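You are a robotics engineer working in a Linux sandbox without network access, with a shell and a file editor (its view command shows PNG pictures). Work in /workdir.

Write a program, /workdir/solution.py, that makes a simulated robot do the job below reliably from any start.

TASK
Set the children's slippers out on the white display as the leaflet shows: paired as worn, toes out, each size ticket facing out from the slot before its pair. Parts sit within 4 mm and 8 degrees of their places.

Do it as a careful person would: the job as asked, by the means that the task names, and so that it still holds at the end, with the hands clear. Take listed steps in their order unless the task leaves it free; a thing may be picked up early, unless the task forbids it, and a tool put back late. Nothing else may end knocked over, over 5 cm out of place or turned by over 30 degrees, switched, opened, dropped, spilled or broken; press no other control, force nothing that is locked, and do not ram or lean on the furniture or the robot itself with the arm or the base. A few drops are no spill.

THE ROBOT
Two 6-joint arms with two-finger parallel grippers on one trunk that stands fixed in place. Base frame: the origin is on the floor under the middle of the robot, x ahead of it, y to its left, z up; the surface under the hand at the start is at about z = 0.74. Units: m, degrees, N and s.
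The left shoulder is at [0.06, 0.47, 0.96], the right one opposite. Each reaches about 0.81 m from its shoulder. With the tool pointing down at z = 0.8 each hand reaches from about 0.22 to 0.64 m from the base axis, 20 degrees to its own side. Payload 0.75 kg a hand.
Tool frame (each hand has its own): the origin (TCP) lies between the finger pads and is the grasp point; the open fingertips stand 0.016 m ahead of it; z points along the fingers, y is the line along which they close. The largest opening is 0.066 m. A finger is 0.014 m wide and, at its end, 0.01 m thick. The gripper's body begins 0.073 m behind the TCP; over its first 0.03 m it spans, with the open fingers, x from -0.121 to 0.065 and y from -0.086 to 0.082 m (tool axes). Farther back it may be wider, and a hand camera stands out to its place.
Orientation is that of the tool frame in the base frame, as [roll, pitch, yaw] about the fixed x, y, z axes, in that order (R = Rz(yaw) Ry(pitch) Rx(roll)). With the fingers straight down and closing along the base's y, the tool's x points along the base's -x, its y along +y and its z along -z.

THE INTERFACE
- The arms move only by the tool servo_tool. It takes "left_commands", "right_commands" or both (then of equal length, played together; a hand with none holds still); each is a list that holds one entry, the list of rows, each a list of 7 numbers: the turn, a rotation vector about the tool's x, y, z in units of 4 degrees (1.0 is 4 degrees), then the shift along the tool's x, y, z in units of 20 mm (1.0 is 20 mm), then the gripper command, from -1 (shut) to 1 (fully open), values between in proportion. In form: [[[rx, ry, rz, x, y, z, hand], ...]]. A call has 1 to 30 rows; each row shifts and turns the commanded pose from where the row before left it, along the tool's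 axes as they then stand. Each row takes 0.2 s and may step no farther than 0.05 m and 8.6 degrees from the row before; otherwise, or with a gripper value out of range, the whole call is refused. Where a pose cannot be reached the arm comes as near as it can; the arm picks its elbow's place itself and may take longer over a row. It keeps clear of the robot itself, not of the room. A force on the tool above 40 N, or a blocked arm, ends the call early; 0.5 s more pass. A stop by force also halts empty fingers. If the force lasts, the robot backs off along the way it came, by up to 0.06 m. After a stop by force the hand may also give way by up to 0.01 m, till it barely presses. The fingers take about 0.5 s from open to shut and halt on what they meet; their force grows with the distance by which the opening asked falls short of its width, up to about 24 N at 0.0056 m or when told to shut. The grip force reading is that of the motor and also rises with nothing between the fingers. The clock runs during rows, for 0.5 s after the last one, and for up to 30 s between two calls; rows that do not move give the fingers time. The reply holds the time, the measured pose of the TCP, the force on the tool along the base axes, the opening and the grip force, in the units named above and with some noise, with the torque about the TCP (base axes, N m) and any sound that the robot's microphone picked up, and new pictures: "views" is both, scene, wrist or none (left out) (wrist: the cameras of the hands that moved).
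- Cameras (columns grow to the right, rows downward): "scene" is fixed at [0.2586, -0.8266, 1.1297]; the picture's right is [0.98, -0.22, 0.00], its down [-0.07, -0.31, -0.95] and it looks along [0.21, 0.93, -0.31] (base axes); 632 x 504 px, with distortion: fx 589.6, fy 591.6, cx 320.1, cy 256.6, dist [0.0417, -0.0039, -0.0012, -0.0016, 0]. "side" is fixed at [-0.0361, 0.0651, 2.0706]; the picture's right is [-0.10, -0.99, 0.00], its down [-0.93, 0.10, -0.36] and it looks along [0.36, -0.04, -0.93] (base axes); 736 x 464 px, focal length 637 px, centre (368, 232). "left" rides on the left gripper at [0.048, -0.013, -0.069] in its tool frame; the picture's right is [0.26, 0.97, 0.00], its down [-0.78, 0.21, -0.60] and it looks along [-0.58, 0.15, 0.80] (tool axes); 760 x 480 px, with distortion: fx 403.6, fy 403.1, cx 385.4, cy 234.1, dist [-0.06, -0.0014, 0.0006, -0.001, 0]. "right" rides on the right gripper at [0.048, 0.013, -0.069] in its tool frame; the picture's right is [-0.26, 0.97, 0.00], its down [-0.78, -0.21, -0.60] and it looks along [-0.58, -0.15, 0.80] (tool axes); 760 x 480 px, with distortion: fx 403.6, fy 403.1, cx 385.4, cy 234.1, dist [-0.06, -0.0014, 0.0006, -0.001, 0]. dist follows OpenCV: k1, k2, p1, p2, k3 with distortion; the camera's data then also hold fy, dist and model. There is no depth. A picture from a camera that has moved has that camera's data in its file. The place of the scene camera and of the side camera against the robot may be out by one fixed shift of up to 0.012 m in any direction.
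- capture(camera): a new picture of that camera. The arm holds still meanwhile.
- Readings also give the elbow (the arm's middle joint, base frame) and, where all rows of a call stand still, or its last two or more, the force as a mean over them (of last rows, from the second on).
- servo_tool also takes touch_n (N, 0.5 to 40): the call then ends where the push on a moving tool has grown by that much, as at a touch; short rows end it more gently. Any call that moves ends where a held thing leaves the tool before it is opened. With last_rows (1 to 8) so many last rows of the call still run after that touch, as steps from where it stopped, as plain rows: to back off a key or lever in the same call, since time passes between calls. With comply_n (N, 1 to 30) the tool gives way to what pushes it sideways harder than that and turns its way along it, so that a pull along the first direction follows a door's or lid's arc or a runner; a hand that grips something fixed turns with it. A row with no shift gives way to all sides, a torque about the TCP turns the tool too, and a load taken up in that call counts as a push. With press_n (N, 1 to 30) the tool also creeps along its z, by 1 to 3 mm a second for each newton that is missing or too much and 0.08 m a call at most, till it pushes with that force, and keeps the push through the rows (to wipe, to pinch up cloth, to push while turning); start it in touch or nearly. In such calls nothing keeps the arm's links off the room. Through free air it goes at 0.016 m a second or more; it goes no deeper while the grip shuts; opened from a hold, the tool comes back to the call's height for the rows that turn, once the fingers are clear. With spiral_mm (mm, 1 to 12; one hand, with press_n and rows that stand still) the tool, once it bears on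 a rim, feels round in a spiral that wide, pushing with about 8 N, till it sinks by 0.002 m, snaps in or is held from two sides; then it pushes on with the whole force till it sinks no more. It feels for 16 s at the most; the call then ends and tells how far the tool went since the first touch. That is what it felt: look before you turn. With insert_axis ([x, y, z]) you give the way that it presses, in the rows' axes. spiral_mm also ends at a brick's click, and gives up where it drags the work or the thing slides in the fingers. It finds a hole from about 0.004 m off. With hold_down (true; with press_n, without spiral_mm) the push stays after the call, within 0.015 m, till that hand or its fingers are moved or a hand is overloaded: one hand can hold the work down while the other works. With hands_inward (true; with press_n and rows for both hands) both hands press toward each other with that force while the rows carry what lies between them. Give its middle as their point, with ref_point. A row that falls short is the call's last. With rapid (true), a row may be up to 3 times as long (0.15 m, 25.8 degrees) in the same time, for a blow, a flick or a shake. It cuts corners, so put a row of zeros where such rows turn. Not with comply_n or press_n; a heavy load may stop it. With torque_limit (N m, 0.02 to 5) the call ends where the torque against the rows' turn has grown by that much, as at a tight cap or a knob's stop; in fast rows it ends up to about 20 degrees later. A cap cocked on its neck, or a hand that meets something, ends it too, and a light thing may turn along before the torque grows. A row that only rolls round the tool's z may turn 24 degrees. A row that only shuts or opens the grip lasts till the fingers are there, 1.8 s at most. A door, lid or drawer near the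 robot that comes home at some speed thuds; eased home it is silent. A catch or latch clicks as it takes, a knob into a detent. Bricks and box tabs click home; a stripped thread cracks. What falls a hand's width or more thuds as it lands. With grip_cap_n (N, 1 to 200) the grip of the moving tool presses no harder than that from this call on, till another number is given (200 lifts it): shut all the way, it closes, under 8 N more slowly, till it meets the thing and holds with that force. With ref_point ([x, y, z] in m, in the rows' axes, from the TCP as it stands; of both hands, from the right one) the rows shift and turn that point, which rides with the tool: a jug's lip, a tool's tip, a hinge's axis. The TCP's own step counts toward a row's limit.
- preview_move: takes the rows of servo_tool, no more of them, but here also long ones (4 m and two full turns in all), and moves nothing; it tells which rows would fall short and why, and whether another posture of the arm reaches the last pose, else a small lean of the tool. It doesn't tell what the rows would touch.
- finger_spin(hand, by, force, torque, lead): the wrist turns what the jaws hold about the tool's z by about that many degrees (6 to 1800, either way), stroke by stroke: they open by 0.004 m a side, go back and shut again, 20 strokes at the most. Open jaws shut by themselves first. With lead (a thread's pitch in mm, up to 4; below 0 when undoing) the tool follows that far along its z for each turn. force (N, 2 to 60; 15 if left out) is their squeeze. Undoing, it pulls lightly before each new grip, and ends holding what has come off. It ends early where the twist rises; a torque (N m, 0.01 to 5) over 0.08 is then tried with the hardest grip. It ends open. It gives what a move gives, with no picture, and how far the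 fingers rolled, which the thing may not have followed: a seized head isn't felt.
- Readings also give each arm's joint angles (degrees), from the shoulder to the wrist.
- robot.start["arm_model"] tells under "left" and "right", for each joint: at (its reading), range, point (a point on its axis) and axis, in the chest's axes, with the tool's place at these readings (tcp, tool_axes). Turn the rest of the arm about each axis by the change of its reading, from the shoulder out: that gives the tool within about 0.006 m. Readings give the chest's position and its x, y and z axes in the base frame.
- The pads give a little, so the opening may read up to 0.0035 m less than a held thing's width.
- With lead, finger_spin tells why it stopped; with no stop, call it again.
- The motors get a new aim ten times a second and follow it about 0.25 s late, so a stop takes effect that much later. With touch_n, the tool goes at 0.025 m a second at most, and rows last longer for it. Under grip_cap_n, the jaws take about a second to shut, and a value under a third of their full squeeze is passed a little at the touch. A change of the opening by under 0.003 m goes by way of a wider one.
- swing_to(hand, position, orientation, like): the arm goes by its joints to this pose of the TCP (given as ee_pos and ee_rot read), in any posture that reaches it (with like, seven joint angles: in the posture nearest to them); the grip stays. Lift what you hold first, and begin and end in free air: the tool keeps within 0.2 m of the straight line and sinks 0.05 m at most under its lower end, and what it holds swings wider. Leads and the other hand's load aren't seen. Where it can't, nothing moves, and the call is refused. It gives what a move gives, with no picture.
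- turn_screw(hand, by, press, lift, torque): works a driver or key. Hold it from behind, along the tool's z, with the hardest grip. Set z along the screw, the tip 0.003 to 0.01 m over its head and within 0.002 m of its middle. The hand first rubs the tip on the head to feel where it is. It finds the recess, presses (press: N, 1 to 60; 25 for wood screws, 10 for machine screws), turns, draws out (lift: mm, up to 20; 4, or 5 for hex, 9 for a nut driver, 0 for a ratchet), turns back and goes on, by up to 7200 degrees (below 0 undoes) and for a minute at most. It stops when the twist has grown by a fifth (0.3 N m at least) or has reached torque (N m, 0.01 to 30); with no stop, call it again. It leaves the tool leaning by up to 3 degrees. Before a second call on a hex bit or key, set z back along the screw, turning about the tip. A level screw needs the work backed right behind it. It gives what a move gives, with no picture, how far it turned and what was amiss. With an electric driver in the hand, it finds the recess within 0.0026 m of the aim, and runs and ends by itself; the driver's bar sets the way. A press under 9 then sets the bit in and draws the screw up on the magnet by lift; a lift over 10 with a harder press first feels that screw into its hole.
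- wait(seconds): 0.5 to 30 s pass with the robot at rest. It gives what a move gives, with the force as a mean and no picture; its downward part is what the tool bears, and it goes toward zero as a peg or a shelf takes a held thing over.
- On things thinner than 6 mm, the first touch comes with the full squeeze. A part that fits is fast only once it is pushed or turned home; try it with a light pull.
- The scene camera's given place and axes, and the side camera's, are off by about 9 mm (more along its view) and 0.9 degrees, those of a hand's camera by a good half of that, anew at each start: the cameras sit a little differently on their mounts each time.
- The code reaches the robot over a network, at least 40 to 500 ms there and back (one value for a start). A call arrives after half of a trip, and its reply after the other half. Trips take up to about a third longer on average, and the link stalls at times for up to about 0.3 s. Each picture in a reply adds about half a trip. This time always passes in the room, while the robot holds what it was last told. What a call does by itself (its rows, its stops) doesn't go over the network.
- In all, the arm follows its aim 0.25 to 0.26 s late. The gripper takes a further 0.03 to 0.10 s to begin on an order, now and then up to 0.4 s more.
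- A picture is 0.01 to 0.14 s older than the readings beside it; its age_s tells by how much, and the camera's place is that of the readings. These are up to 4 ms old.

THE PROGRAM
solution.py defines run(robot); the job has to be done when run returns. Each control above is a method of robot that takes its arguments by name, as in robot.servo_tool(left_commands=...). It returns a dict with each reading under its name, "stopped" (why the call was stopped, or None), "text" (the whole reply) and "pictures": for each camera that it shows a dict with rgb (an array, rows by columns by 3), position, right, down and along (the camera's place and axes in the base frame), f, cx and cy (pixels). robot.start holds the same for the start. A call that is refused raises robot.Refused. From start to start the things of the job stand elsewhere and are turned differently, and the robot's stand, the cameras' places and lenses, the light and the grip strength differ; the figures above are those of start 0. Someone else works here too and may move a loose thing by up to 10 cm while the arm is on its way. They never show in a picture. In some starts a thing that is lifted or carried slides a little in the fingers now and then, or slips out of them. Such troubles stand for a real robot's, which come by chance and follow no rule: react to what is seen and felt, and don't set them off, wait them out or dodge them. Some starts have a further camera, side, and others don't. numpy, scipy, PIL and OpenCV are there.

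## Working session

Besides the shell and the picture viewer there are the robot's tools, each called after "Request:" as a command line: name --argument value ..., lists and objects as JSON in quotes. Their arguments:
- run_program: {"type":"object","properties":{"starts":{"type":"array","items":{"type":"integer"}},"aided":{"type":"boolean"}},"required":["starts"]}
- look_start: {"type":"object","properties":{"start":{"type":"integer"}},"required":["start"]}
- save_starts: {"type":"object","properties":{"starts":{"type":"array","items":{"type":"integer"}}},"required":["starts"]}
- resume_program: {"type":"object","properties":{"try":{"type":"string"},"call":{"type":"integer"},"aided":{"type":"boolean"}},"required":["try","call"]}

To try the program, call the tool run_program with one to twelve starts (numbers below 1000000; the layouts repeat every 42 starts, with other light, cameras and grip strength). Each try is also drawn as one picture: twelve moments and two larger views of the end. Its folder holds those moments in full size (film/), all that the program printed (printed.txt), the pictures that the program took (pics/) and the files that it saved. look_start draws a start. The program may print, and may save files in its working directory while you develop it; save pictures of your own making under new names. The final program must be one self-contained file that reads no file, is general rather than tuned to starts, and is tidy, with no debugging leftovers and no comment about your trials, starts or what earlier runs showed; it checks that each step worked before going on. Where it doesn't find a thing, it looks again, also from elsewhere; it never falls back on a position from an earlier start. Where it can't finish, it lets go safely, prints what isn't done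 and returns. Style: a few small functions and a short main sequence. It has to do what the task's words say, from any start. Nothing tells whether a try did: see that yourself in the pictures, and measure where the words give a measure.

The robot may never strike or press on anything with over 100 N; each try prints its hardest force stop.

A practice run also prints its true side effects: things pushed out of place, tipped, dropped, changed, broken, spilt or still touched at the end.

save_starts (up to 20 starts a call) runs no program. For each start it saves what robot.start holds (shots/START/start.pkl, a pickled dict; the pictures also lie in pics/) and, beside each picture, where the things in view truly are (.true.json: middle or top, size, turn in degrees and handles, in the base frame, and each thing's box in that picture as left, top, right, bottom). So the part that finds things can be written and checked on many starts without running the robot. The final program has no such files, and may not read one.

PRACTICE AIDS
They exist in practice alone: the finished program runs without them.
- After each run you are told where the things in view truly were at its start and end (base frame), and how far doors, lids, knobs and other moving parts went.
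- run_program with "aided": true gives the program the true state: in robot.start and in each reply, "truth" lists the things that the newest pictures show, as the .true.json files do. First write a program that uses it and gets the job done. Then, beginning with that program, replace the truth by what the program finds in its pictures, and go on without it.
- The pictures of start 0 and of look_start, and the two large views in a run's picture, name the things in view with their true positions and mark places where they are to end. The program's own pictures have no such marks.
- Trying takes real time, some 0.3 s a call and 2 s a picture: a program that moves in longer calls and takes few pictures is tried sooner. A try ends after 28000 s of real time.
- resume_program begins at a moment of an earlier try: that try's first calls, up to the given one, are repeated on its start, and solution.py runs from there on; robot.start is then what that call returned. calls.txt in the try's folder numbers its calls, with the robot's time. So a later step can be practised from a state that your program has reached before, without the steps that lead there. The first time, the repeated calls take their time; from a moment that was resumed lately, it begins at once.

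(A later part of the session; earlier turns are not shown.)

Request:
run_program --starts '[7,27,15,40,36,11]' --aided true

```text
start 7: the program ran to its end; ended at 1665 s after 772 calls; force stops 0; side effects: none; picture: runs/025_start7/film.png
truly, at the start (base frame, m): small right-foot pink mule middle [0.431, 0.302, 0.765], turned -96.0 degrees; small left-foot pink mule middle [0.428, 0.011, 0.765], turned 95.0 degrees; pink size ticket middle [0.645, -0.292, 0.767], turned -101.0 degrees; small right-foot purple rabbit slipper middle [0.426, -0.182, 0.768], turned 84.0 degrees; small left-foot purple rabbit slipper middle [0.429, 0.109, 0.768], turned -87.0 degrees; purple size ticket middle [0.574, -0.277, 0.767], turned -101.0 degrees; small right-foot black cat slipper middle [0.427, -0.086, 0.769], turned -94.0 degrees; small left-foot black cat slipper middle [0.419, 0.391, 0.77], turned 88.0 degrees; black size ticket middle [0.68, -0.299, 0.767], turned -101.0 degrees; small right-foot grey bear slipper middle [0.43, 0.206, 0.773], turned 87.0 degrees; small left-foot grey bear slipper middle [0.425, -0.279, 0.773], turned -89.0 degrees; grey size ticket middle [0.61, -0.284, 0.767], turned -101.0 degrees; long carton tray middle [0.428, 0.06, 0.753], turned -91.0 degrees; red-dot baby slipper middle [0.41, 0.525, 0.756], turned -87.0 degrees; ticket holder middle [0.627, -0.288, 0.75], turned -101.0 degrees; pink gift box right inner wall middle [0.453, 0.609, 0.741], turned to 0.0 degrees (shut 90.0, open 0.0)
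truly, at the end (base frame, m): small right-foot pink mule middle [0.655, 0.398, 0.791], turned -96.0 degrees; small left-foot pink mule middle [0.652, 0.325, 0.791], turned -84.0 degrees; pink size ticket middle [0.557, 0.362, 0.765], turned -90.0 degrees; small right-foot purple rabbit slipper middle [0.656, 0.241, 0.794], turned -93.0 degrees; small left-foot purple rabbit slipper middle [0.655, 0.165, 0.794], turned -87.0 degrees; purple size ticket middle [0.556, 0.204, 0.765], turned -90.0 degrees; small right-foot black cat slipper middle [0.655, 0.084, 0.795], turned -93.0 degrees; small left-foot black cat slipper middle [0.653, 0.007, 0.796], turned -87.0 degrees; black size ticket middle [0.557, 0.046, 0.765], turned -90.0 degrees; small right-foot grey bear slipper middle [0.655, -0.075, 0.799], turned -92.0 degrees; small left-foot grey bear slipper middle [0.656, -0.149, 0.799], turned -89.0 degrees; grey size ticket middle [0.557, -0.112, 0.765], turned -90.0 degrees; red-dot baby slipper middle [0.41, 0.525, 0.756], turned -87.0 degrees; green scent jar middle [0.45, -0.59, 0.77], turned -91.0 degrees; yellow scent wick middle [0.46, -0.5, 0.762], turned 90.0 degrees; pink gift box right outer wall middle [0.453, 0.676, 0.741], turned to 0.0 degrees (shut 90.0, open 0.0)
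truly, parts that move: pink gift box right inner wall turns from 90 (shut) to 0 (open) degrees: 0 at the start, 0 to 0 on the way, 0 at the end; pink gift box right front ear turns from 90 (shut) to 0 (open) degrees: -0 at the start, -0 to -0 on the way, -0 at the end; pink gift box right wall top turns from 90 (shut) to 0 (open) degrees: 0 at the start, 0 to 0 on the way, 0 at the end; pink gift box right back ear turns from 90 (shut) to 0 (open) degrees: 0 at the start, 0 to 0 on the way, 0 at the end; pink gift box right outer wall turns from 90 (shut) to 0 (open) degrees: 0 at the start, 0 to 0 on the way, 0 at the end; pink gift box front wall turns from 90 (shut) to 0 (open) degrees: 0 at the start, 0 to 0 on the way, 0 at the end; pink gift box right lid wing turns from 90 (shut) to 0 (open) degrees: 0 at the start, 0 to 0 on the way, 0 at the end
Setback: the left arm was stopped: stopped in row 8 (left hand): the held thing left the tool; the commanded pose is now the measured one.
Setback: the left arm was stopped: stopped in row 11 (left hand): the held thing left the tool; the commanded pose is now the measured one.
All slippers and tickets are in place.

start 27: the program ran to its end; ended at 2005 s after 786 calls; force stops 0; side effects: none; picture: runs/025_start27/film.png
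truly, at the start (base frame, m): small right-foot pink mule middle [0.398, 0.248, 0.765], turned 100.0 degrees; small left-foot pink mule middle [0.416, -0.044, 0.765], turned 96.0 degrees; pink size ticket middle [0.69, -0.348, 0.767], turned -95.0 degrees; small right-foot purple rabbit slipper middle [0.416, -0.237, 0.768], turned 85.0 degrees; small left-foot purple rabbit slipper middle [0.416, 0.054, 0.768], turned -86.0 degrees; purple size ticket middle [0.618, -0.341, 0.767], turned -95.0 degrees; small right-foot black cat slipper middle [0.416, -0.141, 0.769], turned -93.0 degrees; small left-foot black cat slipper middle [0.416, 0.344, 0.77], turned 94.0 degrees; black size ticket middle [0.725, -0.351, 0.767], turned -95.0 degrees; small right-foot grey bear slipper middle [0.416, 0.151, 0.773], turned 88.0 degrees; small left-foot grey bear slipper middle [0.415, -0.334, 0.773], turned -88.0 degrees; grey size ticket middle [0.654, -0.345, 0.767], turned -95.0 degrees; green scent jar middle [0.45, -0.64, 0.77], turned -91.0 degrees; yellow scent wick middle [0.46, -0.55, 0.762], turned 90.0 degrees; yellow scent jar middle [0.545, -0.64, 0.77], turned -80.0 degrees; tester base middle [0.53, -0.82, 0.754], turned -90.0 degrees
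truly, at the end (base frame, m): small right-foot pink mule middle [0.655, 0.349, 0.791], turned -96.0 degrees; small left-foot pink mule middle [0.656, 0.276, 0.791], turned -85.0 degrees; pink size ticket middle [0.556, 0.312, 0.765], turned -90.0 degrees; small right-foot purple rabbit slipper middle [0.654, 0.191, 0.794], turned -94.0 degrees; small left-foot purple rabbit slipper middle [0.654, 0.118, 0.794], turned -86.0 degrees; purple size ticket middle [0.556, 0.154, 0.765], turned -90.0 degrees; small right-foot black cat slipper middle [0.655, 0.033, 0.795], turned -93.0 degrees; small left-foot black cat slipper middle [0.654, -0.04, 0.796], turned -87.0 degrees; black size ticket middle [0.556, -0.004, 0.765], turned -90.0 degrees; small right-foot grey bear slipper middle [0.657, -0.124, 0.799], turned -92.0 degrees; small left-foot grey bear slipper middle [0.656, -0.199, 0.799], turned -88.0 degrees; grey size ticket middle [0.557, -0.162, 0.765], turned -90.0 degrees; red-dot baby slipper middle [0.41, 0.475, 0.756], turned -87.0 degrees; pink gift box right front ear middle [0.362, 0.633, 0.741], turned to -0.0 degrees (shut 90.0, open 0.0); yellow scent wick middle [0.46, -0.55, 0.762], turned 90.0 degrees; pink gift box right inner wall middle [0.453, 0.559, 0.741], turned to 0.0 degrees (shut 90.0, open 0.0)
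truly, parts that move: pink gift box right front ear turns from 90 (shut) to 0 (open) degrees: -0 at the start, -0 to -0 on the way, -0 at the end; pink gift box right inner wall turns from 90 (shut) to 0 (open) degrees: 0 at the start, 0 to 0 on the way, 0 at the end; pink gift box right wall top turns from 90 (shut) to 0 (open) degrees: 0 at the start, 0 to 0 on the way, 0 at the end; pink gift box right outer wall turns from 90 (shut) to 0 (open) degrees: 0 at the start, 0 to 0 on the way, 0 at the end; pink gift box right back ear turns from 90 (shut) to 0 (open) degrees: 0 at the start, 0 to 0 on the way, 0 at the end; pink gift box right lid wing turns from 90 (shut) to 0 (open) degrees: 0 at the start, 0 to 0 on the way, 0 at the end
All slippers and tickets are in place.

start 15: the program ran to its end; ended at 1467 s after 703 calls; force stops 0; side effects: none; picture: runs/025_start15/film.png
truly, at the start (base frame, m): small right-foot pink mule middle [0.371, 0.146, 0.765], turned -96.0 degrees; small left-foot pink mule middle [0.368, -0.145, 0.765], turned 95.0 degrees; pink size ticket middle [0.719, -0.424, 0.767], turned -103.0 degrees; small right-foot purple rabbit slipper middle [0.365, -0.338, 0.768], turned 84.0 degrees; small left-foot purple rabbit slipper middle [0.369, -0.047, 0.768], turned -87.0 degrees; purple size ticket middle [0.649, -0.408, 0.767], turned -103.0 degrees; small right-foot black cat slipper middle [0.366, -0.242, 0.769], turned -94.0 degrees; small left-foot black cat slipper middle [0.373, 0.243, 0.77], turned 93.0 degrees; black size ticket middle [0.754, -0.432, 0.767], turned -103.0 degrees; small right-foot grey bear slipper middle [0.37, 0.05, 0.773], turned 87.0 degrees; small left-foot grey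 bear slipper middle [0.364, -0.435, 0.773], turned -89.0 degrees; grey size ticket middle [0.684, -0.416, 0.767], turned -103.0 degrees; long carton tray middle [0.368, -0.096, 0.753], turned -91.0 degrees; red-dot baby slipper middle [0.36, 0.375, 0.756], turned -87.0 degrees
truly, at the end (base frame, m): small right-foot pink mule middle [0.605, 0.248, 0.791], turned -97.0 degrees; small left-foot pink mule middle [0.605, 0.175, 0.791], turned -85.0 degrees; pink size ticket middle [0.507, 0.212, 0.765], turned -90.0 degrees; small right-foot purple rabbit slipper middle [0.606, 0.092, 0.794], turned -94.0 degrees; small left-foot purple rabbit slipper middle [0.605, 0.016, 0.794], turned -86.0 degrees; purple size ticket middle [0.507, 0.054, 0.765], turned -90.0 degrees; small right-foot black cat slipper middle [0.605, -0.066, 0.795], turned -92.0 degrees; small left-foot black cat slipper middle [0.604, -0.142, 0.796], turned -87.0 degrees; black size ticket middle [0.507, -0.104, 0.765], turned -90.0 degrees; small right-foot grey bear slipper middle [0.605, -0.224, 0.799], turned -92.0 degrees; small left-foot grey bear slipper middle [0.605, -0.299, 0.799], turned -88.0 degrees; grey size ticket middle [0.506, -0.262, 0.765], turned -90.0 degrees; pink gift box right front ear middle [0.312, 0.533, 0.741], turned to -0.0 degrees (shut 90.0, open 0.0); yellow scent wick middle [0.41, -0.65, 0.762], turned 90.0 degrees; pink gift box front wall middle [0.311, 0.665, 0.741], turned to 0.0 degrees (shut 90.0, open 0.0); pink gift box right outer wall middle [0.403, 0.526, 0.741], turned to 0.0 degrees (shut 90.0, open 0.0)
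truly, parts that move: pink gift box right front ear turns from 90 (shut) to 0 (open) degrees: -0 at the start, -0 to -0 on the way, -0 at the end; pink gift box right outer wall turns from 90 (shut) to 0 (open) degrees: 0 at the start, 0 to 0 on the way, 0 at the end; pink gift box front wall turns from 90 (shut) to 0 (open) degrees: 0 at the start, 0 to 0 on the way, 0 at the end; pink gift box right wall top turns from 90 (shut) to 0 (open) degrees: 0 at the start, 0 to 0 on the way, 0 at the end; pink gift box right inner wall turns from 90 (shut) to 0 (open) degrees: 0 at the start, 0 to 0 on the way, 0 at the end; pink gift box right back ear turns from 90 (shut) to 0 (open) degrees: 0 at the start, 0 to 0 on the way, 0 at the end; pink gift box right lid wing turns from 90 (shut) to 0 (open) degrees: 0 at the start, 0 to 0 on the way, 0 at the end
All slippers and tickets are in place.

start 40: the program ran to its end; ended at 1606 s after 769 calls; force stops 0; side effects: none; picture: runs/025_start40/film.png
truly, at the start (base frame, m): small right-foot pink mule middle [0.376, 0.335, 0.765], turned -92.0 degrees; small left-foot pink mule middle [0.39, 0.044, 0.765], turned 99.0 degrees; pink size ticket middle [0.679, -0.251, 0.767], turned -112.0 degrees; small right-foot purple rabbit slipper middle [0.398, -0.149, 0.768], turned 88.0 degrees; small left-foot purple rabbit slipper middle [0.385, 0.141, 0.768], turned -83.0 degrees; purple size ticket middle [0.612, -0.225, 0.767], turned -112.0 degrees; small right-foot black cat slipper middle [0.394, -0.053, 0.769], turned -90.0 degrees; small left-foot black cat slipper middle [0.372, 0.432, 0.77], turned 97.0 degrees; black size ticket middle [0.712, -0.265, 0.767], turned -112.0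 degrees; small right-foot grey bear slipper middle [0.381, 0.238, 0.773], turned 91.0 degrees; small left-foot grey bear slipper middle [0.403, -0.246, 0.773], turned -85.0 degrees; grey size ticket middle [0.646, -0.238, 0.767], turned -112.0 degrees; green scent jar middle [0.4, -0.54, 0.77], turned -91.0 degrees; tester base middle [0.48, -0.72, 0.754], turned -90.0 degrees; yellow scent jar middle [0.495, -0.54, 0.77], turned -80.0 degrees; long carton tray middle [0.387, 0.093, 0.753], turned -87.0 degrees
truly, at the end (base frame, m): small right-foot pink mule middle [0.605, 0.448, 0.791], turned -96.0 degrees; small left-foot pink mule middle [0.604, 0.375, 0.791], turned -84.0 degrees; pink size ticket middle [0.507, 0.412, 0.765], turned -90.0 degrees; small right-foot purple rabbit slipper middle [0.605, 0.291, 0.794], turned -94.0 degrees; small left-foot purple rabbit slipper middle [0.605, 0.215, 0.794], turned -86.0 degrees; purple size ticket middle [0.505, 0.254, 0.765], turned -90.0 degrees; small right-foot black cat slipper middle [0.605, 0.133, 0.795], turned -93.0 degrees; small left-foot black cat slipper middle [0.605, 0.058, 0.796], turned -88.0 degrees; black size ticket middle [0.506, 0.097, 0.765], turned -90.0 degrees; small right-foot grey bear slipper middle [0.605, -0.024, 0.799], turned -92.0 degrees; small left-foot grey bear slipper middle [0.604, -0.099, 0.799], turned -89.0 degrees; grey size ticket middle [0.507, -0.061, 0.765], turned -90.0 degrees; green scent jar middle [0.4, -0.54, 0.77], turned -91.0 degrees; red-dot baby slipper middle [0.36, 0.575, 0.756], turned -87.0 degrees; yellow scent wick middle [0.41, -0.45, 0.762], turned 90.0 degrees; pink gift box right inner wall middle [0.403, 0.659, 0.741], turned to 0.0 degrees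 (shut 90.0, open 0.0)
truly, parts that move: pink gift box right inner wall turns from 90 (shut) to 0 (open) degrees: 0 at the start, 0 to 0 on the way, 0 at the end; pink gift box right wall top turns from 90 (shut) to 0 (open) degrees: 0 at the start, 0 to 0 on the way, 0 at the end; pink gift box right front ear turns from 90 (shut) to 0 (open) degrees: -0 at the start, -0 to -0 on the way, -0 at the end
All slippers and tickets are in place.

start 36: the program ran to its end; ended at 4052 s after 1591 calls; force stops 1, the hardest at 40 N; side effects: none; picture: runs/025_start36/film.png
truly, at the start (base frame, m): small right-foot pink mule middle [0.441, 0.249, 0.765], turned -97.0 degrees; small left-foot pink mule middle [0.452, -0.037, 0.765], turned 98.0 degrees; pink size ticket middle [0.732, -0.343, 0.767], turned -95.0 degrees; small right-foot purple rabbit slipper middle [0.426, -0.236, 0.768], turned 83.0 degrees; small left-foot purple rabbit slipper middle [0.435, 0.055, 0.768], turned -88.0 degrees; purple size ticket middle [0.661, -0.337, 0.767], turned -95.0 degrees; small right-foot black cat slipper middle [0.429, -0.139, 0.769], turned -95.0 degrees; small left-foot black cat slipper middle [0.444, 0.346, 0.77], turned 92.0 degrees; black size ticket middle [0.768, -0.346, 0.767], turned -95.0 degrees; small right-foot grey bear slipper middle [0.438, 0.152, 0.773], turned 86.0 degrees; small left-foot grey bear slipper middle [0.423, -0.333, 0.773], turned -90.0 degrees; grey size ticket middle [0.697, -0.34, 0.767], turned -95.0 degrees; green scent jar middle [0.45, -0.64, 0.77], turned -91.0 degrees; tester base middle [0.53, -0.82, 0.754], turned -90.0 degrees; yellow scent jar middle [0.545, -0.64, 0.77], turned -80.0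 degrees; yellow scent wick middle [0.46, -0.55, 0.762], turned 90.0 degrees
truly, at the end (base frame, m): small right-foot pink mule middle [0.655, 0.348, 0.791], turned -96.0 degrees; small left-foot pink mule middle [0.655, 0.274, 0.791], turned -85.0 degrees; pink size ticket middle [0.556, 0.312, 0.765], turned -90.0 degrees; small right-foot purple rabbit slipper middle [0.656, 0.19, 0.794], turned -93.0 degrees; small left-foot purple rabbit slipper middle [0.655, 0.116, 0.794], turned -86.0 degrees; purple size ticket middle [0.557, 0.155, 0.765], turned -90.0 degrees; small right-foot black cat slipper middle [0.657, 0.033, 0.795], turned -93.0 degrees; small left-foot black cat slipper middle [0.657, -0.041, 0.796], turned -86.0 degrees; black size ticket middle [0.557, -0.004, 0.765], turned -90.0 degrees; small right-foot grey bear slipper middle [0.655, -0.125, 0.799], turned -92.0 degrees; small left-foot grey bear slipper middle [0.657, -0.201, 0.799], turned -83.0 degrees; grey size ticket middle [0.556, -0.162, 0.765], turned -90.0 degrees; pink gift box right front ear middle [0.362, 0.633, 0.741], turned to -0.0 degrees (shut 90.0, open 0.0); red-dot baby slipper middle [0.41, 0.475, 0.756], turned -87.0 degrees; yellow scent wick middle [0.46, -0.55, 0.762], turned 90.0 degrees; green scent jar middle [0.45, -0.64, 0.77], turned -91.0 degrees
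truly, parts that move: pink gift box right front ear turns from 90 (shut) to 0 (open) degrees: -0 at the start, -0 to -0 on the way, -0 at the end; pink gift box right inner wall turns from 90 (shut) to 0 (open) degrees: 0 at the start, 0 to 0 on the way, 0 at the end; pink gift box right wall top turns from 90 (shut) to 0 (open) degrees: 0 at the start, 0 to 0 on the way, 0 at the end; pink gift box right outer wall turns from 90 (shut) to 0 (open) degrees: 0 at the start, 0 to 0 on the way, 0 at the end; pink gift box right back ear turns from 90 (shut) to 0 (open) degrees: 0 at the start, 0 to 0 on the way, 0 at the end; pink gift box right lid wing turns from 90 (shut) to 0 (open) degrees: 0 at the start, 0 to 0 on the way, 0 at the end
Setback: the left arm was stopped: stopped in row 3 (left hand): the force on the tool passed its limit at 40 N (the readings are from after the stop); the commanded pose is now the measured one.
Setback: the purple ticket was not found.
Setback: the purple ticket was not found.
Setback: the left arm was stopped: stopped in row 3 (left hand): the held thing left the tool; the commanded pose is now the measured one.
Setback: the pink ticket was not found.
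Setback: the pink ticket was not found.
Setback: the right grey slipper is not where it was.
Setback: the right grey slipper is not where it was.
Setback: the right grey slipper is not where it was.
Setback: the right grey slipper is not where it was.
Not in place: pink ticket, purple ticket

start 11: the program ran to its end; ended at 1294 s after 689 calls; force stops 0; side effects: none; picture: runs/025_start11/film.png
truly, at the start (base frame, m): small right-foot pink mule middle [0.366, 0.265, 0.765], turned -95.0 degrees; small left-foot pink mule middle [0.367, -0.026, 0.765], turned 96.0 degrees; pink size ticket middle [0.627, -0.33, 0.767], turned -103.0 degrees; small right-foot purple rabbit slipper middle [0.367, -0.219, 0.768], turned 85.0 degrees; small left-foot purple rabbit slipper middle [0.366, 0.072, 0.768], turned -86.0 degrees; purple size ticket middle [0.557, -0.314, 0.767], turned -103.0 degrees; small right-foot black cat slipper middle [0.367, -0.123, 0.769], turned -93.0 degrees; small left-foot black cat slipper middle [0.365, 0.362, 0.77], turned 94.0 degrees; black size ticket middle [0.662, -0.339, 0.767], turned -103.0 degrees; small right-foot grey bear slipper middle [0.366, 0.169, 0.773], turned 88.0 degrees; small left-foot grey bear slipper middle [0.367, -0.316, 0.773], turned -88.0 degrees; grey size ticket middle [0.592, -0.322, 0.767], turned -103.0 degrees; long carton tray middle [0.366, 0.023, 0.753], turned -90.0 degrees; red-dot baby slipper middle [0.36, 0.475, 0.756], turned -87.0 degrees; ticket holder middle [0.609, -0.326, 0.75], turned -103.0 degrees
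truly, at the end (base frame, m): small right-foot pink mule middle [0.605, 0.349, 0.791], turned -96.0 degrees; small left-foot pink mule middle [0.605, 0.275, 0.791], turned -84.0 degrees; pink size ticket middle [0.507, 0.312, 0.765], turned -90.0 degrees; small right-foot purple rabbit slipper middle [0.605, 0.191, 0.794], turned -94.0 degrees; small left-foot purple rabbit slipper middle [0.605, 0.117, 0.794], turned -87.0 degrees; purple size ticket middle [0.507, 0.155, 0.765], turned -90.0 degrees; small right-foot black cat slipper middle [0.605, 0.032, 0.795], turned -93.0 degrees; small left-foot black cat slipper middle [0.605, -0.04, 0.796], turned -88.0 degrees; black size ticket middle [0.505, -0.005, 0.768], turned -90.0 degrees; small right-foot grey bear slipper middle [0.605, -0.124, 0.799], turned -91.0 degrees; small left-foot grey bear slipper middle [0.608, -0.198, 0.799], turned -87.0 degrees; grey size ticket middle [0.507, -0.162, 0.765], turned -90.0 degrees; red-dot baby slipper middle [0.36, 0.475, 0.756], turned -87.0 degrees; yellow scent wick middle [0.41, -0.55, 0.762], turned 90.0 degrees; pink gift box right front ear middle [0.312, 0.633, 0.741], turned to -0.0 degrees (shut 90.0, open 0.0); green scent jar middle [0.4, -0.64, 0.77], turned -91.0 degrees
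truly, parts that move: pink gift box right front ear turns from 90 (shut) to 0 (open) degrees: -0 at the start, -0 to -0 on the way, -0 at the end; pink gift box right inner wall turns from 90 (shut) to 0 (open) degrees: 0 at the start, 0 to 0 on the way, 0 at the end; pink gift box right wall top turns from 90 (shut) to 0 (open) degrees: 0 at the start, 0 to 0 on the way, 0 at the end; pink gift box right back ear turns from 90 (shut) to 0 (open) degrees: 0 at the start, 0 to 0 on the way, 0 at the end; pink gift box right outer wall turns from 90 (shut) to 0 (open) degrees: 0 at the start, 0 to 0 on the way, 0 at the end; pink gift box right lid wing turns from 90 (shut) to 0 (open) degrees: 0 at the start, 0 to 0 on the way, 0 at the end
All slippers and tickets are in place.
```

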